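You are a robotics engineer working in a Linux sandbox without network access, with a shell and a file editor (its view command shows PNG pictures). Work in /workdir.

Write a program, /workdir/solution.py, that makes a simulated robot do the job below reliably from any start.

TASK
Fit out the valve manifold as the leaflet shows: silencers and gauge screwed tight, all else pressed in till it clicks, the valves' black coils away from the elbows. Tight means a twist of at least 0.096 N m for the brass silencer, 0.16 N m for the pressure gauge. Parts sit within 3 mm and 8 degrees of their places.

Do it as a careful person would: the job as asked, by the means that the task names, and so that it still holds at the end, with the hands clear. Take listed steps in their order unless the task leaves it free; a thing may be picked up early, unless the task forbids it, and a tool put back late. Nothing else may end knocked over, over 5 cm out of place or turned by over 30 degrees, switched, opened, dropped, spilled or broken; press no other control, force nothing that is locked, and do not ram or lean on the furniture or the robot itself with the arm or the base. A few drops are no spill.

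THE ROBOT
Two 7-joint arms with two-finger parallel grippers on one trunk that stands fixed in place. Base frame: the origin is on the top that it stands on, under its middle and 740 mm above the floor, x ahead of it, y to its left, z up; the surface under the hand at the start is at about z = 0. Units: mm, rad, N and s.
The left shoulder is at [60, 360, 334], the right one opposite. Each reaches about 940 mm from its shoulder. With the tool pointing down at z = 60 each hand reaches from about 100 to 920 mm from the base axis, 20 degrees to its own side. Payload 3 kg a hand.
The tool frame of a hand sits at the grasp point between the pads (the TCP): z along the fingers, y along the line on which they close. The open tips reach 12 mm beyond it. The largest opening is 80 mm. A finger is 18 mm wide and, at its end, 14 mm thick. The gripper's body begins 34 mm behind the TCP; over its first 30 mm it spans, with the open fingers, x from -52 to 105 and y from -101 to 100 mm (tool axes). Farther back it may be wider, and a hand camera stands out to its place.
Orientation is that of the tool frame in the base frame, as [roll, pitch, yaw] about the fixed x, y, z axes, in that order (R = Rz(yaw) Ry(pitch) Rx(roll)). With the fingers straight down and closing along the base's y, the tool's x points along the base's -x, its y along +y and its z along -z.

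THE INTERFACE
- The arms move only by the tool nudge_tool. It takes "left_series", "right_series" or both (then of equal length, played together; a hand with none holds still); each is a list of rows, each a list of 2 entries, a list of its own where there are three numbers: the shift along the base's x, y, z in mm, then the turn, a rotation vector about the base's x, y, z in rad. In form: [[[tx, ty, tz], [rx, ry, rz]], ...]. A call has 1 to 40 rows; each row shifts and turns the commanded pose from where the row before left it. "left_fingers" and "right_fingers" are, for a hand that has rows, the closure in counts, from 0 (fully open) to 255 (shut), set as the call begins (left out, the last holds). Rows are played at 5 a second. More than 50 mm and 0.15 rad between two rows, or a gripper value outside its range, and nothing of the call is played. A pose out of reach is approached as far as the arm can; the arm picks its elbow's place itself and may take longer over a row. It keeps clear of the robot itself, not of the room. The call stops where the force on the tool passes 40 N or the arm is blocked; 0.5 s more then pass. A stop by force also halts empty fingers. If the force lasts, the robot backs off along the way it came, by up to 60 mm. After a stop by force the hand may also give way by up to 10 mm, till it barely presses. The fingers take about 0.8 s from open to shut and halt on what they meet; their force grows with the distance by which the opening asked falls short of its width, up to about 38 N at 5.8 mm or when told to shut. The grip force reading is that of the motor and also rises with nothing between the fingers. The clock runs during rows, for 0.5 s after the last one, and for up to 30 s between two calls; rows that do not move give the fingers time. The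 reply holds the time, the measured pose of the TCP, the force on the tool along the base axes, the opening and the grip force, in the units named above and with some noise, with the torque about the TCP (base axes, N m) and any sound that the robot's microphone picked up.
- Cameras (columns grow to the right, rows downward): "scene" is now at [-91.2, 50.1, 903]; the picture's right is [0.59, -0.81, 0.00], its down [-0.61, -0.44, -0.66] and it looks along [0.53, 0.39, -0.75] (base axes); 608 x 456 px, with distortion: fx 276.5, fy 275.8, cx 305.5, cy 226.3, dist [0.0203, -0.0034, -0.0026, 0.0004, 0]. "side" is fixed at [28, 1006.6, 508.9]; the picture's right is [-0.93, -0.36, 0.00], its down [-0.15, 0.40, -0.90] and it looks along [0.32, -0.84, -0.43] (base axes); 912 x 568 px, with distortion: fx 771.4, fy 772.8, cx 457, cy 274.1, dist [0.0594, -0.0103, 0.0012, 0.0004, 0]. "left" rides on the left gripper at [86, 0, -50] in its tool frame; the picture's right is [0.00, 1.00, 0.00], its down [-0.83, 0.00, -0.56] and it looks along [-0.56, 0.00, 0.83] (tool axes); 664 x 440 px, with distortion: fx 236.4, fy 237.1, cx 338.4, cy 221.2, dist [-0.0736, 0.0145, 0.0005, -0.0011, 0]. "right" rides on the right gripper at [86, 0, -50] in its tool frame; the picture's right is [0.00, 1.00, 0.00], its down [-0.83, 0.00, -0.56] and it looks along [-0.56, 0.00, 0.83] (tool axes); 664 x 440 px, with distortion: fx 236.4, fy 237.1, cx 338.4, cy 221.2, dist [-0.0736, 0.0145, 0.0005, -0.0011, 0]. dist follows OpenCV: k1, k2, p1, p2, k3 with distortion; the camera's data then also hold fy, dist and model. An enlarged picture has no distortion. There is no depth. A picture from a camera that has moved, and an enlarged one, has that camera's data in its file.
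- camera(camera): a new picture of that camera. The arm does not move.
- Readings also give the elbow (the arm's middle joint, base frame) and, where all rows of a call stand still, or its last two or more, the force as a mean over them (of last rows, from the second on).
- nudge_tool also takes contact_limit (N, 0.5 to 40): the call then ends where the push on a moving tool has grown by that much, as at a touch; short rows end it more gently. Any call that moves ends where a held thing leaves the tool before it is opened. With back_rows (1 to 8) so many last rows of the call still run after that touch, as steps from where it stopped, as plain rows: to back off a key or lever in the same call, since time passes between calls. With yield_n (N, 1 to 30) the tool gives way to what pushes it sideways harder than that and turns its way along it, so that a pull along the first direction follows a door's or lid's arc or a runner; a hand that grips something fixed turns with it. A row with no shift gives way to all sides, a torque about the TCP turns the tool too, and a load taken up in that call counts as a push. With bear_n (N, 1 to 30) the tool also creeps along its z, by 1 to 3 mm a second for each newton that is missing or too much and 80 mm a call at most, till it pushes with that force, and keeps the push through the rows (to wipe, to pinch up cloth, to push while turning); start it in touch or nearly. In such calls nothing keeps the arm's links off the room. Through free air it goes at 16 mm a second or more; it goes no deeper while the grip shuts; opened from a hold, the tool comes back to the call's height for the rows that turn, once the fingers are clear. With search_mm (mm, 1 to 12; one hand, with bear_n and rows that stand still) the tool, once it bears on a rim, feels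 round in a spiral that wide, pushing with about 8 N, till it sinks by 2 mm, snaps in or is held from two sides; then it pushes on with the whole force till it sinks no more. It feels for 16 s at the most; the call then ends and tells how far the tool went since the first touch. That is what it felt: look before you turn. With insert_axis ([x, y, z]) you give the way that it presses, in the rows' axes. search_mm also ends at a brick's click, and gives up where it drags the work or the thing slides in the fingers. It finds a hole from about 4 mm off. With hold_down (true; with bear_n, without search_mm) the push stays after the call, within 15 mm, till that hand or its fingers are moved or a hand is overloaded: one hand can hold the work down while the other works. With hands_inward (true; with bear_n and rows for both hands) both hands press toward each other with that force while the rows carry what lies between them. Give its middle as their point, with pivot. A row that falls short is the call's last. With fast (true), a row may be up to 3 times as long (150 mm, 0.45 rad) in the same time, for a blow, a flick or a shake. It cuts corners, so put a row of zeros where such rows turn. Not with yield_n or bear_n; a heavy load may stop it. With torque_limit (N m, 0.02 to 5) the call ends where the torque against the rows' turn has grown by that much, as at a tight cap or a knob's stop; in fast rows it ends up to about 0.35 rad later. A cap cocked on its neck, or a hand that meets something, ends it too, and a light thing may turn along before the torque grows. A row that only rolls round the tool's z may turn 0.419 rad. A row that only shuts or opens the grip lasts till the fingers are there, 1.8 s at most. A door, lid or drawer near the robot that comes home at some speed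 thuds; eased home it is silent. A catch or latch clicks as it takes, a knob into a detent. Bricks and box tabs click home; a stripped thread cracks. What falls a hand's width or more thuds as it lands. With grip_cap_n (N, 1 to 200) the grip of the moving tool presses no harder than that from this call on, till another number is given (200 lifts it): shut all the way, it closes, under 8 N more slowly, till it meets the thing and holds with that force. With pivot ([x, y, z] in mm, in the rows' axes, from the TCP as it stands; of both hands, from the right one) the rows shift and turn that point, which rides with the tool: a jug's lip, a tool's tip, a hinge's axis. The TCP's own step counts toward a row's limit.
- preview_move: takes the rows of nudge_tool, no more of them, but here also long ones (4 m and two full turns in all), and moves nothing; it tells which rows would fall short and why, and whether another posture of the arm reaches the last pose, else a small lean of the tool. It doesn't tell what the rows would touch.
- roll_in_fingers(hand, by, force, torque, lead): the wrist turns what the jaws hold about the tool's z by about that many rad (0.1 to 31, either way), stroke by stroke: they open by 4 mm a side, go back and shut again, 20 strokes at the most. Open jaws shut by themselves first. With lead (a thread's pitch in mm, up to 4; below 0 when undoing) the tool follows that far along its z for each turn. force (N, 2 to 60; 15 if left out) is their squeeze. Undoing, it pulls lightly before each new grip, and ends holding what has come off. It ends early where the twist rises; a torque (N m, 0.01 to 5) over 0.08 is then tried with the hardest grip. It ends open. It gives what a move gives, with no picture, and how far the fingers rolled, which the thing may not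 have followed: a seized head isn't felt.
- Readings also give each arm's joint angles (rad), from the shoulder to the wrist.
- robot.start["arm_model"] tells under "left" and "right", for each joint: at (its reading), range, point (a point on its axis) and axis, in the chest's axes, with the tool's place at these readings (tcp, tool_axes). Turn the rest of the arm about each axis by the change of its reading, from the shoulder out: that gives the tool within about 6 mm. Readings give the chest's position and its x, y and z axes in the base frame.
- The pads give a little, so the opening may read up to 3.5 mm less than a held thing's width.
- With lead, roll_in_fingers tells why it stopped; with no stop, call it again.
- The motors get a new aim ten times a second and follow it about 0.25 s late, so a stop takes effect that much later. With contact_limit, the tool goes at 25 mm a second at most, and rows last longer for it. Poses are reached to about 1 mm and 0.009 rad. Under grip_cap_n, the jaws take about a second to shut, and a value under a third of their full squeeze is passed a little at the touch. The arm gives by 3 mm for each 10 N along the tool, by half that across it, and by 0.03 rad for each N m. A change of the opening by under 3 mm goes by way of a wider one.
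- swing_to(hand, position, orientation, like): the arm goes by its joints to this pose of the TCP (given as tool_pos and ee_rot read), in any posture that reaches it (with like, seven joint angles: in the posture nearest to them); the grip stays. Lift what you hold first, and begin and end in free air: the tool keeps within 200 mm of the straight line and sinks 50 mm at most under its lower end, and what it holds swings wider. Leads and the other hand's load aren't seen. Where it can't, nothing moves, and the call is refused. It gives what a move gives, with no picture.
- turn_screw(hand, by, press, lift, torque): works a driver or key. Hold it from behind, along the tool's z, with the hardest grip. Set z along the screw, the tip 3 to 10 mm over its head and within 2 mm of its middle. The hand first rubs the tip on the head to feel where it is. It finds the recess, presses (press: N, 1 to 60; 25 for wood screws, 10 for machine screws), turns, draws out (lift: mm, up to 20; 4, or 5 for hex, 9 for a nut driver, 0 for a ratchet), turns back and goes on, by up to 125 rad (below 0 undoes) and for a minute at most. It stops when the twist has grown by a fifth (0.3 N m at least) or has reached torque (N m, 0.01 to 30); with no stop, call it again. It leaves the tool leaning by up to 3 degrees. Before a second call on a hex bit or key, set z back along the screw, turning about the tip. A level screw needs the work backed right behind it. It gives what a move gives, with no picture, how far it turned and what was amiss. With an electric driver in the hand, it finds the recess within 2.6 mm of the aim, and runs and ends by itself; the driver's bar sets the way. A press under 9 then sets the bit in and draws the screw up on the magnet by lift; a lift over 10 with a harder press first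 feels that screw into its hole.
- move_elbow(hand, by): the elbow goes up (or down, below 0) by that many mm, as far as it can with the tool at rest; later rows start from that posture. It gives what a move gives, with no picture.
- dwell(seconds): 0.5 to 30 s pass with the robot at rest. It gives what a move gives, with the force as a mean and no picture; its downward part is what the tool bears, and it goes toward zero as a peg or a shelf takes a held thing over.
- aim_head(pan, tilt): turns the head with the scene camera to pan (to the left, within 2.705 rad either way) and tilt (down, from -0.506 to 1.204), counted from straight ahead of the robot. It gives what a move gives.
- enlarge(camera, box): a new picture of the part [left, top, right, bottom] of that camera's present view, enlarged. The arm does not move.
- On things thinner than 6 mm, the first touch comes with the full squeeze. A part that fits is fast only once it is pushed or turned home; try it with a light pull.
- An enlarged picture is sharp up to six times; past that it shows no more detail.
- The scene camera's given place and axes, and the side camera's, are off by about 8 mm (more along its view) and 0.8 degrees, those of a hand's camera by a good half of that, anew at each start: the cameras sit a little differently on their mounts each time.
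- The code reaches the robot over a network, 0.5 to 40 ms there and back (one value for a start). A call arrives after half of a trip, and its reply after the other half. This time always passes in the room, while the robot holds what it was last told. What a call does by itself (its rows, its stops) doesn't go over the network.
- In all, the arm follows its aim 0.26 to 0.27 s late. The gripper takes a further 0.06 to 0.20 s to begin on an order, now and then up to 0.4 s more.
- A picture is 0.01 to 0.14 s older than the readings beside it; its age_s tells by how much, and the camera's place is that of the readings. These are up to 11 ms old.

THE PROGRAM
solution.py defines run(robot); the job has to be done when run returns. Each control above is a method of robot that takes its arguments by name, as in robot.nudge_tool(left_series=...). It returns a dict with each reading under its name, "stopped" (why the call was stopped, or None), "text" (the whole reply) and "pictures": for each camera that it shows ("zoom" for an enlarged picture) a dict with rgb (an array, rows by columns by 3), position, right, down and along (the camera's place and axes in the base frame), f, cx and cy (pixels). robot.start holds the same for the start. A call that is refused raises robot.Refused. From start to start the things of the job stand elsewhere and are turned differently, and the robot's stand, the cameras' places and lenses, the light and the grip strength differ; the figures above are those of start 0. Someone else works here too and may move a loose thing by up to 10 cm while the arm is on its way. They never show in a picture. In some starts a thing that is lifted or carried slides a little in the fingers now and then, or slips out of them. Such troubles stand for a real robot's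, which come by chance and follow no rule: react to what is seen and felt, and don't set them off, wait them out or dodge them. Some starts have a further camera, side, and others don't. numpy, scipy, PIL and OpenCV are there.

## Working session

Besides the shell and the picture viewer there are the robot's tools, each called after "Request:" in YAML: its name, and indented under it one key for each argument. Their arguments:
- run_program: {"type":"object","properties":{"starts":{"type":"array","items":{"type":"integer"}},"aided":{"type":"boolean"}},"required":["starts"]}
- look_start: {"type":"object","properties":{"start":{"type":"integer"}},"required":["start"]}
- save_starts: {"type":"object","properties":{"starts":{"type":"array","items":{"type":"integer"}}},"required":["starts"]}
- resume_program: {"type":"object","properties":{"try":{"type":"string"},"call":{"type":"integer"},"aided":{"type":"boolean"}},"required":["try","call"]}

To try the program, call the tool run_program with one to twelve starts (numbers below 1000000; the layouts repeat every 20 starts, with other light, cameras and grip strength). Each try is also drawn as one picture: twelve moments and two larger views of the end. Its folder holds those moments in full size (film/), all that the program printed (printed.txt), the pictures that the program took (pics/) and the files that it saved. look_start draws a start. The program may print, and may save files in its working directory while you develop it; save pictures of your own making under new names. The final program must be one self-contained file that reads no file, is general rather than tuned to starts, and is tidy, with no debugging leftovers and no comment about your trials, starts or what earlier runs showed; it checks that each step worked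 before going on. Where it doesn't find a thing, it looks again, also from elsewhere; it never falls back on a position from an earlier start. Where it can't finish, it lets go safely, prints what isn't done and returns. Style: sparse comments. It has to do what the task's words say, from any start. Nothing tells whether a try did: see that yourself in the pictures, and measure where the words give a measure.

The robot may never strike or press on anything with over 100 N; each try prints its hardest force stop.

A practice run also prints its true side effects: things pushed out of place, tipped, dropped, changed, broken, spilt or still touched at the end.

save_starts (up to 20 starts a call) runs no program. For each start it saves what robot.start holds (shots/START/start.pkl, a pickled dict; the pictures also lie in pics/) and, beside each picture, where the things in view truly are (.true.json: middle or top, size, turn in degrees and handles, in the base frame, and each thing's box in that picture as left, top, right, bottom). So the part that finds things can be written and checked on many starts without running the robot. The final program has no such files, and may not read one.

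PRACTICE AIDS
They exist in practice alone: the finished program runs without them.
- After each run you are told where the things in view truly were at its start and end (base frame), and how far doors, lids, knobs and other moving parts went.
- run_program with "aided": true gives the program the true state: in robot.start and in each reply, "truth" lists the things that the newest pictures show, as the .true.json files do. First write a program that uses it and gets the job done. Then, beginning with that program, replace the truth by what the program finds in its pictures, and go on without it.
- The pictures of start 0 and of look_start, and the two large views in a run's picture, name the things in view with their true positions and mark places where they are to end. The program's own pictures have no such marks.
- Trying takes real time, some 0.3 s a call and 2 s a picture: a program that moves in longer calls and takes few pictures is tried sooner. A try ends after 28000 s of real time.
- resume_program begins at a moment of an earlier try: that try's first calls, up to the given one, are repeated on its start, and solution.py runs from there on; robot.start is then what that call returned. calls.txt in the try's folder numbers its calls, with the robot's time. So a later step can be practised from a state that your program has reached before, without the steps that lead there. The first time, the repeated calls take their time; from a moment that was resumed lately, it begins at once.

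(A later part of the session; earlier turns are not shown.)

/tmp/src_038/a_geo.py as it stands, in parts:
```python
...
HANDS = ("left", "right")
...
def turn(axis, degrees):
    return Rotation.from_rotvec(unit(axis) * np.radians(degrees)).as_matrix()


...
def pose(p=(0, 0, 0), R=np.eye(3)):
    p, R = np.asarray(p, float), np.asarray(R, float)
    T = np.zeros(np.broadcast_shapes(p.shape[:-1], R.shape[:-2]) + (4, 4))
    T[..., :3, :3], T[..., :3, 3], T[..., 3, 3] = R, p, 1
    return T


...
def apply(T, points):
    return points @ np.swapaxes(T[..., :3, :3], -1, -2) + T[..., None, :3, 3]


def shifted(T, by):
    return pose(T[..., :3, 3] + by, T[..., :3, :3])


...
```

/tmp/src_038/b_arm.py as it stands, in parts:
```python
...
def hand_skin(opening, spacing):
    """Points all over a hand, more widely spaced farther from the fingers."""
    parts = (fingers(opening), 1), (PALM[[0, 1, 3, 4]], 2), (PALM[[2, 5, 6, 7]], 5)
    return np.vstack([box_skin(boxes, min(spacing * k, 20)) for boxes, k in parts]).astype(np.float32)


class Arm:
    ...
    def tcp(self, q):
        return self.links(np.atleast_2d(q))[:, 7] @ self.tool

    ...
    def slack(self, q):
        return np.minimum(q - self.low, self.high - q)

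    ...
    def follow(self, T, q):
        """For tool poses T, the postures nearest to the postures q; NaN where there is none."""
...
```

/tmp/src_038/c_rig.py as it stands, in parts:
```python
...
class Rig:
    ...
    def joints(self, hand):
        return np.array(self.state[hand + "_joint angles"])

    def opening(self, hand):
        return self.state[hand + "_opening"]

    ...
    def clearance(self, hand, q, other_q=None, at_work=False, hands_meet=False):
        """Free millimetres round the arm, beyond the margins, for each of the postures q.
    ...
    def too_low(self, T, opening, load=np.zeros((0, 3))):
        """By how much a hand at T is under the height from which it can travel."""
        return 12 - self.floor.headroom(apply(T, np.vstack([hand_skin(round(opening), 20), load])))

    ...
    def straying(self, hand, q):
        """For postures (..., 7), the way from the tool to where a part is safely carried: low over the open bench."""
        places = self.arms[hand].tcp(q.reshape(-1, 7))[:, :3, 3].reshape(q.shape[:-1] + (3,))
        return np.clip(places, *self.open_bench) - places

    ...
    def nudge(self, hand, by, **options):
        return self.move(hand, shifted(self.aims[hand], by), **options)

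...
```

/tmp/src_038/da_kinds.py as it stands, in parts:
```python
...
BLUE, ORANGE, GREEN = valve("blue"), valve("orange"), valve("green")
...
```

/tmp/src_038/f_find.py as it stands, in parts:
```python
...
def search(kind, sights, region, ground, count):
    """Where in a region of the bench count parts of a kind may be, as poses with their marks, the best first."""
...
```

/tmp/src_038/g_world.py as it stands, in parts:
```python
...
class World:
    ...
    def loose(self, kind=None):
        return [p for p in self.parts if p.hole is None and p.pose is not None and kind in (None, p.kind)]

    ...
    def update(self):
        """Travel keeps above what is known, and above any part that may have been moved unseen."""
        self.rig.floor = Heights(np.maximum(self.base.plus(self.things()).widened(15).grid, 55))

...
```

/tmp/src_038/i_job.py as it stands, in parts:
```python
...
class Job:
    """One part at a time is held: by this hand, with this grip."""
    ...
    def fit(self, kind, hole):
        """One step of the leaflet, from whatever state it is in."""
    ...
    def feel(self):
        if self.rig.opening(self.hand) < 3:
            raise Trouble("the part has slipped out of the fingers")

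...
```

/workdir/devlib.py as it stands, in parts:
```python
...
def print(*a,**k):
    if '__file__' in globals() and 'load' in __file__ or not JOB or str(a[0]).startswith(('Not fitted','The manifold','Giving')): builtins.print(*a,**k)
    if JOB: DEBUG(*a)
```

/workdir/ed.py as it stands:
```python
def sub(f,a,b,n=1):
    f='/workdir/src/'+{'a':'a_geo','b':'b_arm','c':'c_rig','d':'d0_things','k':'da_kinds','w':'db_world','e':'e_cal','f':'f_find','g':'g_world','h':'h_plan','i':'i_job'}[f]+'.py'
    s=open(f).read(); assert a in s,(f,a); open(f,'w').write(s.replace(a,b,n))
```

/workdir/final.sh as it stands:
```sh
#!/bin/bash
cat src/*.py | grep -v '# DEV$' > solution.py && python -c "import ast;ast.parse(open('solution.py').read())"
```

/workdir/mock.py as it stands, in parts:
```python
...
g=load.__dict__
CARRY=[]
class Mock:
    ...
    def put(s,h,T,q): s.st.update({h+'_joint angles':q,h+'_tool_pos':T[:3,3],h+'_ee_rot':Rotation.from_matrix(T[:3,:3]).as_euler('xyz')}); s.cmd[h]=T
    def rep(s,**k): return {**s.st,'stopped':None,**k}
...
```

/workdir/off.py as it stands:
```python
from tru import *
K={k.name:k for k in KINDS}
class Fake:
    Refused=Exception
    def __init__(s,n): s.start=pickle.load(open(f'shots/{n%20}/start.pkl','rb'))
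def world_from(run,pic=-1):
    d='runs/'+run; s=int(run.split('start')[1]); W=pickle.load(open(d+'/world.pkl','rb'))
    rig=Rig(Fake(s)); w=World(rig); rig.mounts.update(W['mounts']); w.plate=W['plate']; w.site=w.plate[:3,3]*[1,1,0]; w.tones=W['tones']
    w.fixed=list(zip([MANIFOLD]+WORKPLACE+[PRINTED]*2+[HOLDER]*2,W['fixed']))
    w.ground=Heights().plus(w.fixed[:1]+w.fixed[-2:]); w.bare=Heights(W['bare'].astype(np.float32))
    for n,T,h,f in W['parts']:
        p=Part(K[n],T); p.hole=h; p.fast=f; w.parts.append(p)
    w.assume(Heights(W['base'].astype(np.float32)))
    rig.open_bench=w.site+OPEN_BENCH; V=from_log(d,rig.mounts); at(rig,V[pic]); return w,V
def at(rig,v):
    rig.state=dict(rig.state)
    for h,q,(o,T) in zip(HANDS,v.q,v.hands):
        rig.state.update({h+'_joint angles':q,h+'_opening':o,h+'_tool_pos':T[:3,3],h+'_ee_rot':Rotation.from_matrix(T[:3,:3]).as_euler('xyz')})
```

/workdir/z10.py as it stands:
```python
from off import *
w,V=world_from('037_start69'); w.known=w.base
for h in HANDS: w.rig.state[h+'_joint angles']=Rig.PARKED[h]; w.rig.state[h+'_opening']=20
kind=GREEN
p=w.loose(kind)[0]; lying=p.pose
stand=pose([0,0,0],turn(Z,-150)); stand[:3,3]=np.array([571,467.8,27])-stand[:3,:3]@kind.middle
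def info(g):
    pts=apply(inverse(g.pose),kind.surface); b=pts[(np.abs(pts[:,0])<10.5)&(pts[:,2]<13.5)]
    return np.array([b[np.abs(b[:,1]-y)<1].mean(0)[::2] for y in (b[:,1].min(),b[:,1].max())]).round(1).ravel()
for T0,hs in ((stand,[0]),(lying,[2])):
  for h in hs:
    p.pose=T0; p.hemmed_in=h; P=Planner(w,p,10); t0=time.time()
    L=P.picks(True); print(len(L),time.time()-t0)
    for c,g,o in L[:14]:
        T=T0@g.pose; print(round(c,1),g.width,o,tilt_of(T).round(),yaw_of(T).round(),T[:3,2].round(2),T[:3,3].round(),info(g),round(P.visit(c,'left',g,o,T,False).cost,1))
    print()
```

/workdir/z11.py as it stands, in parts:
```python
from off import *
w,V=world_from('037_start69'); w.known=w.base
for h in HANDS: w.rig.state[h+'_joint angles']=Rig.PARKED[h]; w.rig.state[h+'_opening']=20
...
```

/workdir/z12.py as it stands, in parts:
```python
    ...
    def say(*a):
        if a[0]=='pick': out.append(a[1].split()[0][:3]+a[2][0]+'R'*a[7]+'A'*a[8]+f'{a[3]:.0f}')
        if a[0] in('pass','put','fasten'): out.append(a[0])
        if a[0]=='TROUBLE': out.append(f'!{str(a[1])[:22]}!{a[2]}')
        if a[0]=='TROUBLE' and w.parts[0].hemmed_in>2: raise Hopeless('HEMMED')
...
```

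```bash
cd /workdir && cat > z13.py <<'E'
import pickle,glob,re,numpy as np
np.set_printoptions(precision=2,suppress=True,linewidth=200)
for d in sorted(glob.glob('runs/0[23][0-9]_start*')):
    if d[5:8]<'028' or d[5:8] in('033','035','036','038'): continue
    try: L=pickle.load(open(d+'/log.pkl','rb'))
    except Exception: continue
    lines=open(d+'/debug.txt').read().split('\n'); hand=None
    for i,l in enumerate(lines):
        m=re.search(r'\] insert (\w+)',l)
        if m: hand=m[1]
        m=re.search(r'#(\d+) \[c(\d+)\]  lowered',l)
        if m and hand=='left':
            k=int(m[1]); q=L[k-1]['q'][0]; q2=L[k]['q'][0]; T=L[k-1]['tool']
            nxt=[]
            for x in lines[i+1:i+14]:
                if 'judged' in x or 'TROUBLE' in x: break
                nxt.append(x)
            stop=any('passed its limit' in x for x in nxt)
            r=np.linalg.norm(T[:2,3]-[60,360])
            if r<250 or stop: print(d[5:],m[2],T[:3,3].round(),q,'->',q2[:3],'STOP' if stop else '')
E
python z13.py; cat runs/038_start215/pics/$(ls runs/038_start215/pics | grep zoom.json | sort -n | sed -n 1p) | head -c 600
```

```text
028_start40 653 [265. 290.  98.] [-0.75  0.17  1.25  2.78  2.65 -0.36 -2.18] -> [-0.79  0.19  1.3 ] 
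029_start55 336 [264. 263. 113.] [-0.95  0.22  1.55  2.77  2.6  -0.41 -2.04] -> [-0.97  0.21  1.58] 
029_start55 381 [264. 229. 119.] [ 1.82  0.25 -1.44  2.71 -2.56 -0.48  1.42] -> [ 1.83  0.26 -1.45] 
030_start50 594 [214. 177. 102.] [ 1.95  0.22 -1.25  2.73 -2.58 -0.39  0.17] -> [ 1.97  0.21 -1.28] 
030_start52 158 [252. 477. 104.] [-1.72  0.19  1.32  2.76  2.65 -0.38  0.06] -> [-1.49  0.13  1.02] STOP
030_start52 230 [276. 459.  99.] [-1.45  0.26  1.22  2.73  2.5  -0.43 -2.79] -> [-1.61  0.32  1.4 ] 
030_start52 422 [298. 380. 100.] [ 0.83  0.16 -1.08  2.73 -2.68 -0.35  0.9 ] -> [ 0.81  0.16 -1.07] 
030_start52 532 [265. 342.  94.] [-0.98  0.14  1.24  2.81  2.67 -0.32 -0.85] -> [-1.18  0.18  1.46] 
030_start52 591 [280. 304. 114.] [-0.04 -0.16  0.24  2.9   0.16  0.94  0.07] -> [-0.04 -0.15  0.24] 
034_start70 181 [276. 259.  98.] [-0.52  0.23  1.13  2.72  2.57 -0.4  -1.48] -> [-0.75  0.31  1.43] 
034_start72 151 [253. 476. 106.] [-1.68  0.17  1.28  2.75  2.69 -0.38  1.07] -> [-1.75  0.15  1.33] 
034_start72 220 [276. 459.  99.] [-1.4   0.21  1.12  2.72  2.63 -0.39  0.19] -> [-1.68  0.34  1.49] 
034_start72 357 [264. 377. 107.] [-1.52  0.22  1.64  2.84  2.55 -0.4  -0.89] -> [-1.52  0.21  1.64] STOP
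034_start72 400 [264. 340. 107.] [ 1.65  0.32 -1.67  2.84 -2.52 -0.4   0.97] -> [ 1.64  0.31 -1.66] 
034_start72 434 [264. 302. 107.] [ 0.73  0.14 -0.08  2.73  2.69 -0.47 -0.51] -> [ 0.69  0.15 -0.04] 
034_start75 261 [259. 263. 113.] [-0.94  0.24  1.6   2.79  2.53 -0.43 -1.91] -> [-0.94  0.25  1.59] 
034_start92 152 [253. 477. 104.] [-1.72  0.2   1.36  2.77  2.58 -0.39  0.17] -> [-1.92  0.12  1.45] 
034_start92 225 [277. 459.  99.] [-1.44  0.23  1.18  2.72  2.56 -0.4  -2.33] -> [-1.59  0.27  1.37] 
034_start92 407 [264. 373. 111.] [ 0.5   0.06 -0.09  2.83  2.55 -0.42 -0.59] -> [0.39 0.07 0.04] 
034_start92 441 [264. 341.  95.] [-0.9   0.11  1.14  2.81  2.77 -0.31 -0.98] -> [-1.03  0.14  1.32] 
034_start92 471 [284. 305. 117.] [ 0.02 -0.17  0.18  2.9   0.15  0.94  0.07] -> [ 0.02 -0.16  0.18] 
037_start112 175 [254. 477. 106.] [-1.73  0.2   1.33  2.75  2.66 -0.4   0.05] -> [-1.67  0.13  1.24] 
037_start112 256 [276. 460. 100.] [-1.35  0.21  1.09  2.71  2.62 -0.4  -0.83] -> [-1.62  0.36  1.44] 
037_start112 436 [264. 378. 100.] [ 1.23  0.18 -1.52  2.84 -2.57 -0.35  0.74] -> [ 1.17  0.18 -1.47] 
037_start112 499 [264. 377. 101.] [-1.41  0.22  1.52  2.83  2.54 -0.38 -0.89] -> [-1.38  0.21  1.5 ] 
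037_start112 610 [264. 342.  94.] [ 1.14  0.13 -1.21  2.81 -2.72 -0.31 -2.04] -> [ 1.17  0.14 -1.24] 
037_start112 643 [275. 306. 114.] [ 0.08 -0.18  0.12  2.93  0.15  0.92  0.07] -> [ 0.08 -0.18  0.12] 
037_start62 616 [216. 177. 104.] [ 1.83  0.2  -1.12  2.71 -2.65 -0.41 -2.9 ] -> [ 1.79  0.19 -1.08] 
037_start88 707 [216. 204. 101.] [ 1.93  0.18 -1.31  2.77 -2.64 -0.36 -2.99] -> [ 1.83  0.13 -1.16] 
037_start95 272 [265. 263. 111.] [-0.77  0.23  1.42  2.76  2.53 -0.45 -1.89] -> [-0.79  0.25  1.46] 
{"position": [379.7, 229.7, 371.1], "right": [-0.0024, 1.0, -0.0001], "down": [0.9971, 0.0024, 0.0761], "along": [0.0761, 0.0001, -0.9971], "f": 566.6, "cx": 653.6, "cy": 558.4, "age_s": 0.029}
```

```bash
cd /workdir && cat > z14.py <<'E'
import sys
args=sys.argv[1:]; sys.argv=sys.argv[:1]
import mock
from mock import *
from off import world_from
for seed in range(int(args[0])):
    g['RNG']=np.random.default_rng(seed)
    w,V=world_from('037_start69'); w.known=w.base; mock.s='x'
    p=w.loose(GREEN)[0]; T=pose([0,0,0],turn(Z,-150)); T[:3,3]=np.array([571,467.2,26.3])+g['RNG'].normal(0,.3,3)-T[:3,:3]@GREEN.middle; p.pose=T; w.update()
    j=Job(w.rig.robot); j.rig=w.rig; j.world=w; w.rig.robot=Mock(w.rig); out=[]; t0=time.time()
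    mock.DEBUG=g['DEBUG']=lambda *a:None
    for h in HANDS: w.rig.robot.put(h,w.rig.arms[h].tcp(w.rig.PARKED[h])[0],w.rig.PARKED[h]); w.rig.aims[h]=w.rig.robot.cmd[h]
    w.rig.state=w.rig.robot.rep()
    def say(*a):
        if a[0]=='pick': out.append(a[1].split()[0][:3]+a[2][0]+'R'*a[7]+'A'*a[8]+f' c{a[3]:.0f} w{a[4]} t{a[6]:.0f}')
        if a[0] in('pass','put','fasten'): out.append(a[0]+str(a[2].round() if a[0]=='put' else ''))
        if a[0]=='TROUBLE': out.append(f'!{str(a[1])[:22]}!{a[2]}')
    g['SAY']=say; g['print']=lambda *a:None
    j.fit(GREEN,10)
    sys.stdout.write(' '.join(out)+'\n')
    for c in CARRY[:3]: sys.stdout.write('   '+str(c[np.linspace(0,len(c)-1,6).astype(int)].round().astype(int).tolist())+'\n')
    CARRY.clear()
E
timeout 280 python z14.py 3
```

```text
grelR c20 w58.0 t5 put[351. -62.  51.] grer c1 w56.0 t0
   [[571, 469, 118], [581, 478, 128], [590, 487, 139], [598, 496, 150], [606, 506, 162], [613, 516, 174]]
   [[613, 516, 174], [586, 507, 184], [559, 498, 193], [516, 484, 201], [487, 475, 203], [442, 460, 202]]
   [[442, 460, 202], [449, 430, 194], [455, 384, 182], [455, 339, 170], [450, 294, 158], [440, 252, 146]]
grelR c20 w58.0 t5 put[351. -62.  51.] grer c1 w56.0 t0
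   [[571, 470, 118], [569, 475, 139], [565, 481, 159], [561, 487, 179], [555, 492, 199], [548, 498, 219]]
   [[548, 498, 219], [533, 466, 208], [514, 439, 196], [492, 417, 184], [467, 400, 172], [440, 389, 160]]
   [[440, 389, 160], [446, 330, 159], [441, 258, 156], [422, 190, 153], [393, 128, 150], [355, 73, 146]]
grelR c20 w58.0 t5 put[351. -62.  51.] grer c1 w56.0 t0
   [[571, 469, 118], [557, 466, 145], [542, 463, 170], [517, 458, 203], [498, 454, 223], [468, 447, 248]]
   [[468, 447, 248], [473, 414, 233], [472, 369, 212], [468, 342, 198], [457, 308, 179], [440, 280, 160]]
   [[440, 280, 160], [448, 215, 161], [446, 149, 161], [428, 65, 158], [404, 4, 154], [359, -70, 147]]
```

```bash
cd /workdir && python - <<'E'
from ed import sub
sub('h','for depth in (-3, 3)])','for depth in (-3, 3, 9)])')
sub('c','''        points = apply(tools, hand_skin(round(self.opening(hand)), 20)[::3])
''','''        points = apply(tools, np.vstack([hand_skin(round(self.opening(hand)), 20), self.loads[hand]])[::3])
''')
sub('c','''    def roll(self, hand, **options):
''','''    def draw_in(self, hand):
        """Carries a part straight from the edge of things towards the open bench, if there is room for that."""
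        arm, start = self.arms[hand], self.joints(hand)[None]
        way = self.straying(hand, start)[0] * [1, 1, 0]
        ways = [by for by in (way, way * X, way * X / 2) if np.linalg.norm(by) > 25]
        for by, rise in itertools.product(ways, (0, 20, 45)):
            q = start
            for T in shifted(self.aims[hand], rise * Z + np.linspace(0 * by, by, 12)):
                q = np.vstack([q, arm.follow(T[None], q[-1:])]) if np.isfinite(q).all() else q
            if (arm.slack(q) > 0.15).all() and self.clearance(hand, q[2:]).min() > 0:
                if not (rise and self.nudge(hand, rise * Z)["stopped"]):
                    self.nudge(hand, by, speed=20)
                return

    def roll(self, hand, **options):
''')
sub('i','''        rig.nudge(hand, max(rig.too_low(rig.aims[hand], width, rig.loads[hand]), 0) * Z)
''','''        rig.nudge(hand, max(rig.too_low(rig.aims[hand], width, rig.loads[hand]), 0) * Z)
        self.feel()
        rig.draw_in(hand)
''')
E
python z10.py | head -5; (timeout 500 python mock.py 21 25 37 56 > /tmp/n0.txt 2>&1 ) & timeout 280 python z14.py 3; timeout 300 python mock.py 20 33; wait; cat /tmp/n0.txt; grep -c "OUT OF REACH" /tmp/mock{21,25,37,56,20,33}.txt
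```

```text
95 2.5752694606781006
6.5 58.0 71.0 5.0 5.0 [ 0.01 -0.09 -1.  ] [571. 470.  51.] [-6.3  4.5  3.1  7.2] 6.5
7.1 42.0 55.0 25.0 175.0 [-0.04 -0.42 -0.91] [563. 459.  49.] [-8.9  0.2 -1.6  2.8] 7.2
7.2 28.0 41.0 20.0 65.0 [ 0.31 -0.14 -0.94] [554. 460.  60.] [0.2 8.9 2.8 8.6] 7.4
7.3 58.0 71.0 25.0 -175.0 [ 0.04 -0.42 -0.91] [571. 467.  46.] [-7.2  3.3  3.   2.4] 7.4
grelR c20 w58.0 t5 put[351. -62.  51.] grer c1 w56.0 t0
   [[440, 410, 118], [440, 410, 118], [430, 404, 125], [430, 404, 125], [420, 400, 131], [410, 396, 136]]
   [[410, 396, 136], [423, 364, 140], [437, 320, 145], [444, 271, 150], [446, 221, 155], [440, 169, 160]]
   [[440, 169, 160], [439, 145, 157], [432, 95, 150], [415, 42, 141], [388, -11, 130], [351, -62, 118]]
grelR c20 w58.0 t5 put[351. -62.  51.] grer c1 w56.0 t0
   [[440, 410, 118], [440, 410, 118], [431, 417, 126], [431, 417, 126], [421, 423, 134], [411, 429, 141]]
   [[411, 429, 141], [423, 386, 140], [429, 329, 140], [428, 282, 140], [417, 222, 140], [396, 164, 141]]
   [[396, 164, 141], [405, 138, 143], [416, 81, 149], [417, 50, 152], [412, -14, 159], [395, -82, 166]]
grelR c20 w58.0 t5 put[351. -62.  51.] grer c1 w56.0 t0
   [[440, 410, 118], [447, 382, 124], [451, 352, 130], [454, 293, 141], [451, 264, 147], [440, 205, 159]]
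   [[440, 205, 159], [440, 159, 158], [434, 110, 157], [417, 49, 154], [396, 0, 150], [360, -60, 145]]
   [[360, -60, 145], [360, -60, 145], [357, -61, 138], [355, -62, 131], [353, -62, 125], [351, -62, 118]]
20 105s silr blulA put sill gaur blur oral blal grel elbr elbrR put elbl pass elblR put elbr plul CARRY n58/935 far73 edge0 high5 near0 right0 []
33 80s silr silr gaur blur oral pass blar grer elbr elblR put elbr elbrR put elbl pass plur CARRY n41/491 far0 edge0 high0 near0 right0 []
21 74s silr silr gaur blur oralR put orar blar put blar grel elbr elbr elblR put elbl pass plur CARRY n55/953 far59 edge0 high53 near0 right0 []
25 86s silr silr gaul pass blur orar blar grelR put grer elbr elbl pass elbl pass plur CARRY n47/740 far0 edge1 high0 near0 right0 []
37 65s silr silr gaur blur oral blal put blar grel pass elbr elbr elblR put elbr plur CARRY n50/905 far0 edge4 high0 near0 right0 []
56 113s plurA put silr silr gaur blur orar blar grel elbr elbr elbr plur CARRY n38/599 far0 edge0 high0 near1 right0 []
/tmp/mock21.txt:1
/tmp/mock25.txt:3
/tmp/mock37.txt:1
/tmp/mock56.txt:1
/tmp/mock20.txt:0
/tmp/mock33.txt:0
```

```bash
cd /workdir && grep -h -B2 "OUT OF REACH" /tmp/mock{21,25,37,56}.txt | cut -c1-170; grep -c "OUT OF REACH" /tmp/mock{22,28,29,34,32}.txt
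```

```text
pass 5.291605099299401 14 [-2.88  0.   20.99] [ 0.5  -0.   -0.87]
held elbow [330.6  61.  150.4] t25.8 y62 1.5 7
OUT OF REACH right [330.18  36.45 179.35] [ 0.62 -0.01  0.33  2.6   2.19  0.47  0.97]
--
held elbow [329.7  59.1 149.2] t52.2 y-108 1.5 7
 taken 13 [ 0.  -0.5  0.3]
OUT OF REACH left [328.71  79.71 146.56] [ 0.5   0.03  0.02  2.69  1.32  0.95 -1.94]
OUT OF REACH left [331.46  85.21 151.33] [ 0.5   0.03  0.02  2.69  1.32  0.95 -1.94]
OUT OF REACH left [334.21  90.71 156.09] [ 0.5   0.03  0.02  2.69  1.32  0.95 -1.94]
--
pick orange valve [533.3 437.   26.3] t0.2 y162 left 6.319418850040024 56.0 69.0 14.977859883157711 False False
 hover 1.457390989287872 [0. 0. 0. 0. 0. 0.]
OUT OF REACH left [439.97 443.51 117.07] [ 0.    0.04 -0.24  2.73 -0.75  0.31  1.73]
--
pick green valve [529. 421.  27.] t0.0 y169 left 2.443340299535704 56.0 69.0 14.99999999999997 False False
 hover 1.4689191004623454 [0. 0. 0. 0. 0. 0.]
OUT OF REACH left [442.15 383.37 121.34] [-0.16  0.04  0.03  2.65  0.46  0.58  0.85]
/tmp/mock22.txt:3
/tmp/mock28.txt:1
/tmp/mock29.txt:0
/tmp/mock34.txt:1
/tmp/mock32.txt:1
```

```bash
cd /workdir && python - <<'E'
from ed import sub
sub('h','''                    wedged, shallow = max(abs(touched[:, 0].mean()) - 5, 0), max(touched[:, 1].mean() - z - 5, 0)
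''','''                    wedged, shallow = max(abs(touched[:, 0].mean()) - 5, 0), max(touched[:, 1].max() - z - 5, 0)
                    beyond = points[(np.abs(points[:, 0] - along) < 14.5) & (points[:, 2] < z + 17.5), 1]
                    sloping = np.ptp(beyond) - (high - low)
''')
sub('h','skew / 4 + 3 * wedged + shallow, grip','skew / 4 + 3 * wedged + shallow + sloping / 2, grip')
E
python z10.py | head -7; (timeout 500 python mock.py 29 22 34 > /tmp/n0.txt 2>&1 ) & timeout 400 python z12.py 5 270 | cut -c1-160; wait; cat /tmp/n0.txt
```

```text
95 2.487942934036255
7.3 58.0 71.0 25.0 -175.0 [ 0.04 -0.42 -0.91] [571. 467.  46.] [-7.2  3.3  3.   2.4] 7.4
7.8 58.0 71.0 5.0 5.0 [ 0.01 -0.09 -1.  ] [571. 470.  51.] [-6.3  4.5  3.1  7.2] 7.9
8.0 58.0 71.0 25.0 -175.0 [ 0.04 -0.42 -0.91] [571. 469.  52.] [-6.   6.   4.5  5.2] 8.2
8.2 58.0 71.0 25.0 180.0 [-0.   -0.42 -0.91] [571. 467.  46.] [-7.4 -2.4  5.   2.6] 8.3
8.2 58.0 71.0 20.0 180.0 [-0.   -0.34 -0.94] [571. 465.  46.] [-8.5 -2.4  3.7  2.2] 8.3
8.7 58.0 71.0 20.0 -175.0 [ 0.03 -0.34 -0.94] [571. 468.  52.] [-7.5  6.4  2.8  4.7] 8.8
16 elbow [ 211. -254.    7.] 11s elblR17 put elbl6 pass
14 green valve [-121.  171.    9.] 190s !there is no room for t! !there is no room for t! !there is no room for t! FAIL HEMMED
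13 elbow [  30. -274.    7.] 9s elbl6 pass
10 elbow [ 216. -272.    7.] 24s elblR18 put elbl8 pass
17 gauge [ 231. -244.   17.] 13s gaul6 fasten
5 gauge [ 215. -260.   17.] 45s gaur11 put gaul6 pass
29 91s silr silr gaul fasten blur oral blal grelR put grer elbr elbr elblR put elbr plur CARRY n49/770 far0 edge0 high0 near0 right0 []
22 173s silr sill put sill pass plurA put gaul pass blul pass orar blal pass grer elbr elbr elbrR put elbl pass plul pass CARRY n77/1028 far0 edge0 high0 near0 right0 []
34 98s silr silr gaur blur put blul pass orar blal grer elbr elbr elbrR put elbl pass plur CARRY n45/678 far0 edge0 high0 near0 right0 []
```

```bash
cd /workdir && ./final.sh && cp solution.py /tmp/sol_039.py && rm -rf /tmp/src_039 && cp -r src /tmp/src_039; awk 'length>120' solution.py | wc -l; md5sum solution.py
```

```text
0
6514f800c1ff89eb6f446a8123a8e1d2  solution.py
```

Request:
run_program:
  starts: [229,201,202,207,208,210,211]

```text
start 229: the program ran to its end; ended at 1235 s after 618 calls; force stops 0; side effects: none; picture: runs/039_start229/film.png
truly, at the start (base frame, mm): blue valve middle [455.0, 299.0, 35.0], turned -90.0 degrees; orange valve middle [417.0, 481.0, 27.0], turned -63.0 degrees; green valve middle [571.0, 467.0, 27.0], turned 120.0 degrees; blanking module middle [248.0, 429.0, 15.0], turned -93.0 degrees; elbow connector middle [377.0, 302.0, 19.0], turned -106.0 degrees; elbow connector middle [300.0, -6.0, 19.0], turned -88.0 degrees; elbow connector middle [559.0, -73.0, 19.0], turned -24.0 degrees; stop plug middle [388.0, 375.0, 17.0], turned 156.0 degrees; brass silencer middle [374.0, 113.0, 23.0], turned 27.0 degrees; brass silencer middle [429.0, -78.0, 23.0], turned 91.0 degrees; pressure gauge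 middle [371.0, 204.0, 17.0], turned -49.0 degrees; leaflet middle [609.0, 203.0, 133.0], turned -90.0 degrees; fitting holder middle [455.0, 75.0, 10.0], turned -90.0 degrees; valve holder middle [455.0, 325.0, 10.0], turned -90.0 degrees; third main switch middle [621.0, 592.0, 8.0], turned to 90.0 degrees (shut 0.0, open 90.0); output flange middle [460.0, -120.0, 7.0], turned -90.0 degrees
truly, at the end (base frame, mm): blue valve middle [314.0, 262.0, 41.0], turned -90.0 degrees; orange valve middle [314.0, 227.0, 41.0], turned -90.0 degrees; green valve middle [314.0, 155.0, 41.0], turned -90.0 degrees; blanking module middle [314.0, 191.0, 29.0], turned -90.0 degrees; elbow connector middle [263.0, 227.0, 31.0], turned -90.0 degrees; elbow connector middle [263.0, 263.0, 31.0], turned -90.0 degrees; elbow connector middle [263.0, 155.0, 31.0], turned -91.0 degrees; stop plug middle [266.0, 191.0, 29.0], turned -99.0 degrees; brass silencer middle [326.0, 309.0, 41.0], turned -75.0 degrees; brass silencer middle [274.0, 309.0, 41.0], turned -84.0 degrees; pressure gauge middle [300.0, 97.0, 39.0], turned 92.0 degrees
truly, parts that move: third main switch turns from 0 (shut) to 90 (open) degrees: 90 at the start, 90 to 90 on the way, 90 at the end
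The manifold is fitted out.

start 201: the program ran to its end; ended at 1401 s after 694 calls; force stops 0; side effects: none; picture: runs/039_start201/film.png
truly, at the start (base frame, mm): blue valve middle [257.0, 374.0, 27.0], turned -43.0 degrees; orange valve middle [540.0, 420.0, 27.0], turned 130.0 degrees; green valve middle [386.0, 424.0, 27.0], turned 64.0 degrees; blanking module middle [328.0, 218.0, 15.0], turned -75.0 degrees; elbow connector middle [331.0, 161.0, 19.0], turned 71.0 degrees; elbow connector middle [459.0, -50.0, 7.0], turned 32.0 degrees; elbow connector middle [316.0, 324.0, 19.0], turned 1.0 degrees; stop plug middle [341.0, 20.0, 17.0], turned 20.0 degrees; brass silencer middle [473.0, -118.0, 23.0], turned -9.0 degrees; brass silencer middle [338.0, 100.0, 23.0], turned 23.0 degrees; pressure gauge middle [350.0, -69.0, 22.0], turned -105.0 degrees; leaflet middle [574.0, 150.0, 133.0], turned -90.0 degrees; fitting holder middle [405.0, 25.0, 10.0], turned -90.0 degrees; valve holder middle [405.0, 275.0, 10.0], turned -90.0 degrees; output flange middle [410.0, -170.0, 7.0], turned -90.0 degrees; third main switch middle [571.0, 542.0, 8.0], turned to 90.0 degrees (shut 0.0, open 90.0)
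truly, at the end (base frame, mm): blue valve middle [264.0, 213.0, 41.0], turned -90.0 degrees; orange valve middle [264.0, 177.0, 41.0], turned -90.0 degrees; green valve middle [386.0, 424.0, 27.0], turned 64.0 degrees; blanking module middle [264.0, 142.0, 35.0], turned -90.0 degrees; elbow connector middle [331.0, 161.0, 19.0], turned 71.0 degrees; elbow connector middle [459.0, -50.0, 7.0], turned 32.0 degrees; elbow connector middle [316.0, 324.0, 19.0], turned 1.0 degrees; stop plug middle [341.0, 20.0, 17.0], turned 20.0 degrees; brass silencer middle [276.0, 259.0, 41.0], turned -99.0 degrees; brass silencer middle [224.0, 259.0, 41.0], turned -26.0 degrees; pressure gauge middle [250.0, 47.0, 39.0], turned 130.0 degrees
truly, parts that move: third main switch turns from 0 (shut) to 90 (open) degrees: 90 at the start, 90 to 90 on the way, 90 at the end
blanking module: the part did not go into its hole
Giving up: no blanking module is to be found.
Not fitted: blanking module, green valve, elbow, elbow, elbow, plug

start 202: the program ran to its end; ended at 1862 s after 930 calls; force stops 0; side effects: none; picture: runs/039_start202/film.png
truly, at the start (base frame, mm): blue valve middle [373.0, 436.0, 27.0], turned 48.0 degrees; orange valve middle [308.0, 374.0, 27.0], turned -4.0 degrees; green valve middle [405.0, 301.0, 35.0], turned -90.0 degrees; blanking module middle [328.0, 169.0, 15.0], turned -105.0 degrees; elbow connector middle [291.0, -123.0, 19.0], turned 56.0 degrees; elbow connector middle [498.0, -115.0, 19.0], turned -13.0 degrees; elbow connector middle [337.0, 257.0, 7.0], turned 43.0 degrees; stop plug middle [317.0, 105.0, 7.0], turned -83.0 degrees; brass silencer middle [409.0, -122.0, 23.0], turned -94.0 degrees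; brass silencer middle [346.0, -50.0, 9.0], turned 122.0 degrees; pressure gauge middle [313.0, 4.0, 21.0], turned -59.0 degrees; leaflet middle [572.0, 190.0, 133.0], turned -92.0 degrees; fitting holder middle [410.0, 34.0, 10.0], turned -90.0 degrees; third main switch middle [571.0, 542.0, 8.0], turned to 90.0 degrees (shut 0.0, open 90.0); valve holder middle [405.0, 275.0, 10.0], turned -90.0 degrees; output flange middle [410.0, -170.0, 7.0], turned -90.0 degrees
truly, at the end (base frame, mm): blue valve middle [264.0, 213.0, 41.0], turned -90.0 degrees; orange valve middle [264.0, 177.0, 41.0], turned -90.0 degrees; green valve middle [264.0, 105.0, 41.0], turned -90.0 degrees; blanking module middle [264.0, 141.0, 29.0], turned -90.0 degrees; elbow connector middle [213.0, 177.0, 31.0], turned -92.0 degrees; elbow connector middle [213.0, 213.0, 31.0], turned -90.0 degrees; elbow connector middle [213.0, 105.0, 31.0], turned -91.0 degrees; stop plug middle [216.0, 141.0, 29.0], turned -12.0 degrees; brass silencer middle [224.0, 259.0, 41.0], turned -63.0 degrees; brass silencer middle [276.0, 259.0, 41.0], turned 151.0 degrees; pressure gauge middle [250.0, 47.0, 39.0], turned -139.0 degrees
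truly, parts that move: third main switch turns from 0 (shut) to 90 (open) degrees: 90 at the start, 90 to 90 on the way, 90 at the end
elbow: the fingers shut on nothing
The manifold is fitted out.

start 207: the program ran to its end; ended at 1305 s after 678 calls; force stops 0; side effects: none; picture: runs/039_start207/film.png
truly, at the start (base frame, mm): blue valve middle [462.0, 311.0, 35.0], turned -88.0 degrees; orange valve middle [357.0, 380.0, 27.0], turned -97.0 degrees; green valve middle [283.0, 410.0, 27.0], turned 142.0 degrees; blanking module middle [464.0, 259.0, 23.0], turned -88.0 degrees; elbow connector middle [384.0, 322.0, 19.0], turned -159.0 degrees; elbow connector middle [383.0, 33.0, 19.0], turned 148.0 degrees; elbow connector middle [225.0, 47.0, 19.0], turned -124.0 degrees; stop plug middle [378.0, 245.0, 7.0], turned -82.0 degrees; brass silencer middle [378.0, 194.0, 23.0], turned -130.0 degrees; brass silencer middle [368.0, 101.0, 23.0], turned 119.0 degrees; pressure gauge middle [397.0, -23.0, 22.0], turned -127.0 degrees; leaflet middle [624.0, 200.0, 133.0], turned -90.0 degrees; fitting holder middle [455.0, 75.0, 10.0], turned -90.0 degrees; valve holder middle [461.0, 337.0, 10.0], turned -88.0 degrees; output flange middle [460.0, -120.0, 7.0], turned -90.0 degrees; pin carrier middle [455.0, -215.0, 29.0], turned -75.0 degrees
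truly, at the end (base frame, mm): blue valve middle [314.0, 263.0, 41.0], turned -90.0 degrees; orange valve middle [314.0, 227.0, 41.0], turned -90.0 degrees; green valve middle [314.0, 155.0, 41.0], turned -90.0 degrees; blanking module middle [314.0, 191.0, 29.0], turned -90.0 degrees; elbow connector middle [263.0, 155.0, 31.0], turned -90.0 degrees; elbow connector middle [263.0, 227.0, 31.0], turned -92.0 degrees; elbow connector middle [263.0, 262.0, 31.0], turned -91.0 degrees; stop plug middle [266.0, 191.0, 29.0], turned 139.0 degrees; brass silencer middle [326.0, 309.0, 41.0], turned 41.0 degrees; brass silencer middle [274.0, 309.0, 41.0], turned -140.0 degrees; pressure gauge middle [300.0, 97.0, 39.0], turned -179.0 degrees
truly, parts that move: third main switch turns from 0 (shut) to 90 (open) degrees: 90 at the start, 90 to 90 on the way, 90 at the end
silencer: stopped (right hand): the held thing left the tool; the commanded pose is now the measured one
The manifold is fitted out.

start 208: the program ran to its end; ended at 1612 s after 709 calls; force stops 0; side effects: none; picture: runs/039_start208/film.png
truly, at the start (base frame, mm): blue valve middle [332.0, 285.0, 9.0], turned -88.0 degrees; orange valve middle [515.0, 519.0, 27.0], turned -44.0 degrees; green valve middle [422.0, 528.0, 27.0], turned 57.0 degrees; blanking module middle [257.0, 58.0, 15.0], turned -82.0 degrees; elbow connector middle [488.0, -6.0, 19.0], turned -176.0 degrees; elbow connector middle [334.0, 412.0, 19.0], turned 7.0 degrees; elbow connector middle [432.0, 103.0, 25.0], turned 94.0 degrees; stop plug middle [308.0, 13.0, 17.0], turned 82.0 degrees; brass silencer middle [331.0, 80.0, 23.0], turned 70.0 degrees; brass silencer middle [345.0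, 216.0, 9.0], turned 24.0 degrees; pressure gauge middle [405.0, 43.0, 33.0], turned -90.0 degrees; valve holder middle [405.0, 375.0, 10.0], turned -90.0 degrees; third main switch middle [571.0, 642.0, 8.0], turned to 90.0 degrees (shut 0.0, open 90.0); output flange middle [410.0, -70.0, 7.0], turned -90.0 degrees; leaflet middle [574.0, 250.0, 133.0], turned -90.0 degrees; fitting holder middle [405.0, 125.0, 10.0], turned -90.0 degrees
truly, at the end (base frame, mm): blue valve middle [264.0, 313.0, 41.0], turned -90.0 degrees; orange valve middle [264.0, 277.0, 41.0], turned -90.0 degrees; green valve middle [264.0, 205.0, 41.0], turned -90.0 degrees; blanking module middle [264.0, 241.0, 29.0], turned -90.0 degrees; elbow connector middle [213.0, 313.0, 31.0], turned -90.0 degrees; elbow connector middle [213.0, 205.0, 31.0], turned -89.0 degrees; elbow connector middle [213.0, 277.0, 31.0], turned -91.0 degrees; stop plug middle [216.0, 241.0, 29.0], turned -68.0 degrees; brass silencer middle [224.0, 359.0, 41.0], turned 94.0 degrees; brass silencer middle [276.0, 359.0, 41.0], turned 102.0 degrees; pressure gauge middle [250.0, 147.0, 39.0], turned 172.0 degrees
truly, parts that move: third main switch turns from 0 (shut) to 90 (open) degrees: 90 at the start, 90 to 90 on the way, 90 at the end
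The manifold is fitted out.

start 210: the program ran to its end; ended at 1449 s after 719 calls; force stops 0; side effects: none; picture: runs/039_start210/film.png
truly, at the start (base frame, mm): blue valve middle [326.0, 217.0, 27.0], turned 23.0 degrees; orange valve middle [205.0, 349.0, 27.0], turned 127.0 degrees; green valve middle [319.0, 313.0, 27.0], turned -124.0 degrees; blanking module middle [301.0, 385.0, 15.0], turned 49.0 degrees; elbow connector middle [518.0, -75.0, 19.0], turned 113.0 degrees; elbow connector middle [295.0, -80.0, 19.0], turned 53.0 degrees; elbow connector middle [329.0, 95.0, 19.0], turned 103.0 degrees; stop plug middle [483.0, -149.0, 17.0], turned 118.0 degrees; brass silencer middle [306.0, 2.0, 23.0], turned 60.0 degrees; brass silencer middle [346.0, 25.0, 23.0], turned 174.0 degrees; pressure gauge middle [404.0, -63.0, 33.0], turned -89.0 degrees; third main switch middle [570.0, 543.0, 8.0], turned to 90.0 degrees (shut 0.0, open 90.0); fitting holder middle [402.0, 19.0, 10.0], turned -89.0 degrees; leaflet middle [572.0, 174.0, 133.0], turned -89.0 degrees; valve holder middle [405.0, 275.0, 10.0], turned -90.0 degrees; output flange middle [410.0, -170.0, 7.0], turned -90.0 degrees
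truly, at the end (base frame, mm): blue valve middle [264.0, 213.0, 41.0], turned -90.0 degrees; orange valve middle [264.0, 177.0, 41.0], turned -90.0 degrees; green valve middle [264.0, 105.0, 41.0], turned -90.0 degrees; blanking module middle [264.0, 141.0, 29.0], turned -90.0 degrees; elbow connector middle [213.0, 105.0, 31.0], turned -88.0 degrees; elbow connector middle [213.0, 213.0, 31.0], turned -90.0 degrees; elbow connector middle [213.0, 177.0, 31.0], turned -91.0 degrees; stop plug middle [216.0, 141.0, 29.0], turned 131.0 degrees; brass silencer middle [276.0, 259.0, 41.0], turned -126.0 degrees; brass silencer middle [224.0, 259.0, 41.0], turned 75.0 degrees; pressure gauge middle [250.0, 47.0, 39.0], turned -36.0 degrees
truly, parts that move: third main switch turns from 0 (shut) to 90 (open) degrees: 90 at the start, 90 to 90 on the way, 90 at the end
The manifold is fitted out.

start 211: the program ran to its end; ended at 1284 s after 665 calls; force stops 0; side effects: none; picture: runs/039_start211/film.png
truly, at the start (base frame, mm): blue valve middle [399.0, 538.0, 27.0], turned -54.0 degrees; orange valve middle [288.0, 521.0, 27.0], turned -159.0 degrees; green valve middle [381.0, 366.0, 27.0], turned 9.0 degrees; blanking module middle [455.0, 297.0, 23.0], turned -90.0 degrees; elbow connector middle [382.0, 267.0, 19.0], turned 94.0 degrees; elbow connector middle [382.0, 229.0, 19.0], turned -6.0 degrees; elbow connector middle [460.0, 530.0, 19.0], turned 69.0 degrees; stop plug middle [503.0, -7.0, 17.0], turned 69.0 degrees; brass silencer middle [391.0, 96.0, 23.0], turned -18.0 degrees; brass silencer middle [384.0, 146.0, 23.0], turned -94.0 degrees; pressure gauge middle [372.0, 3.0, 22.0], turned 142.0 degrees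; leaflet middle [624.0, 250.0, 133.0], turned -90.0 degrees; valve holder middle [455.0, 375.0, 10.0], turned -90.0 degrees; fitting holder middle [455.0, 125.0, 10.0], turned -90.0 degrees; output flange middle [460.0, -70.0, 7.0], turned -90.0 degrees; pin carrier middle [455.0, -165.0, 29.0], turned -75.0 degrees
truly, at the end (base frame, mm): blue valve middle [314.0, 313.0, 41.0], turned -90.0 degrees; orange valve middle [314.0, 277.0, 41.0], turned -90.0 degrees; green valve middle [314.0, 205.0, 41.0], turned -90.0 degrees; blanking module middle [314.0, 241.0, 29.0], turned -90.0 degrees; elbow connector middle [263.0, 277.0, 31.0], turned -90.0 degrees; elbow connector middle [263.0, 313.0, 31.0], turned -88.0 degrees; elbow connector middle [263.0, 205.0, 31.0], turned -89.0 degrees; stop plug middle [266.0, 241.0, 29.0], turned -126.0 degrees; brass silencer middle [326.0, 359.0, 41.0], turned -13.0 degrees; brass silencer middle [274.0, 359.0, 41.0], turned -12.0 degrees; pressure gauge middle [300.0, 147.0, 39.0], turned -76.0 degrees
truly, parts that move: third main switch turns from 0 (shut) to 90 (open) degrees: 90 at the start, 90 to 90 on the way, 90 at the end
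The manifold is fitted out.
```

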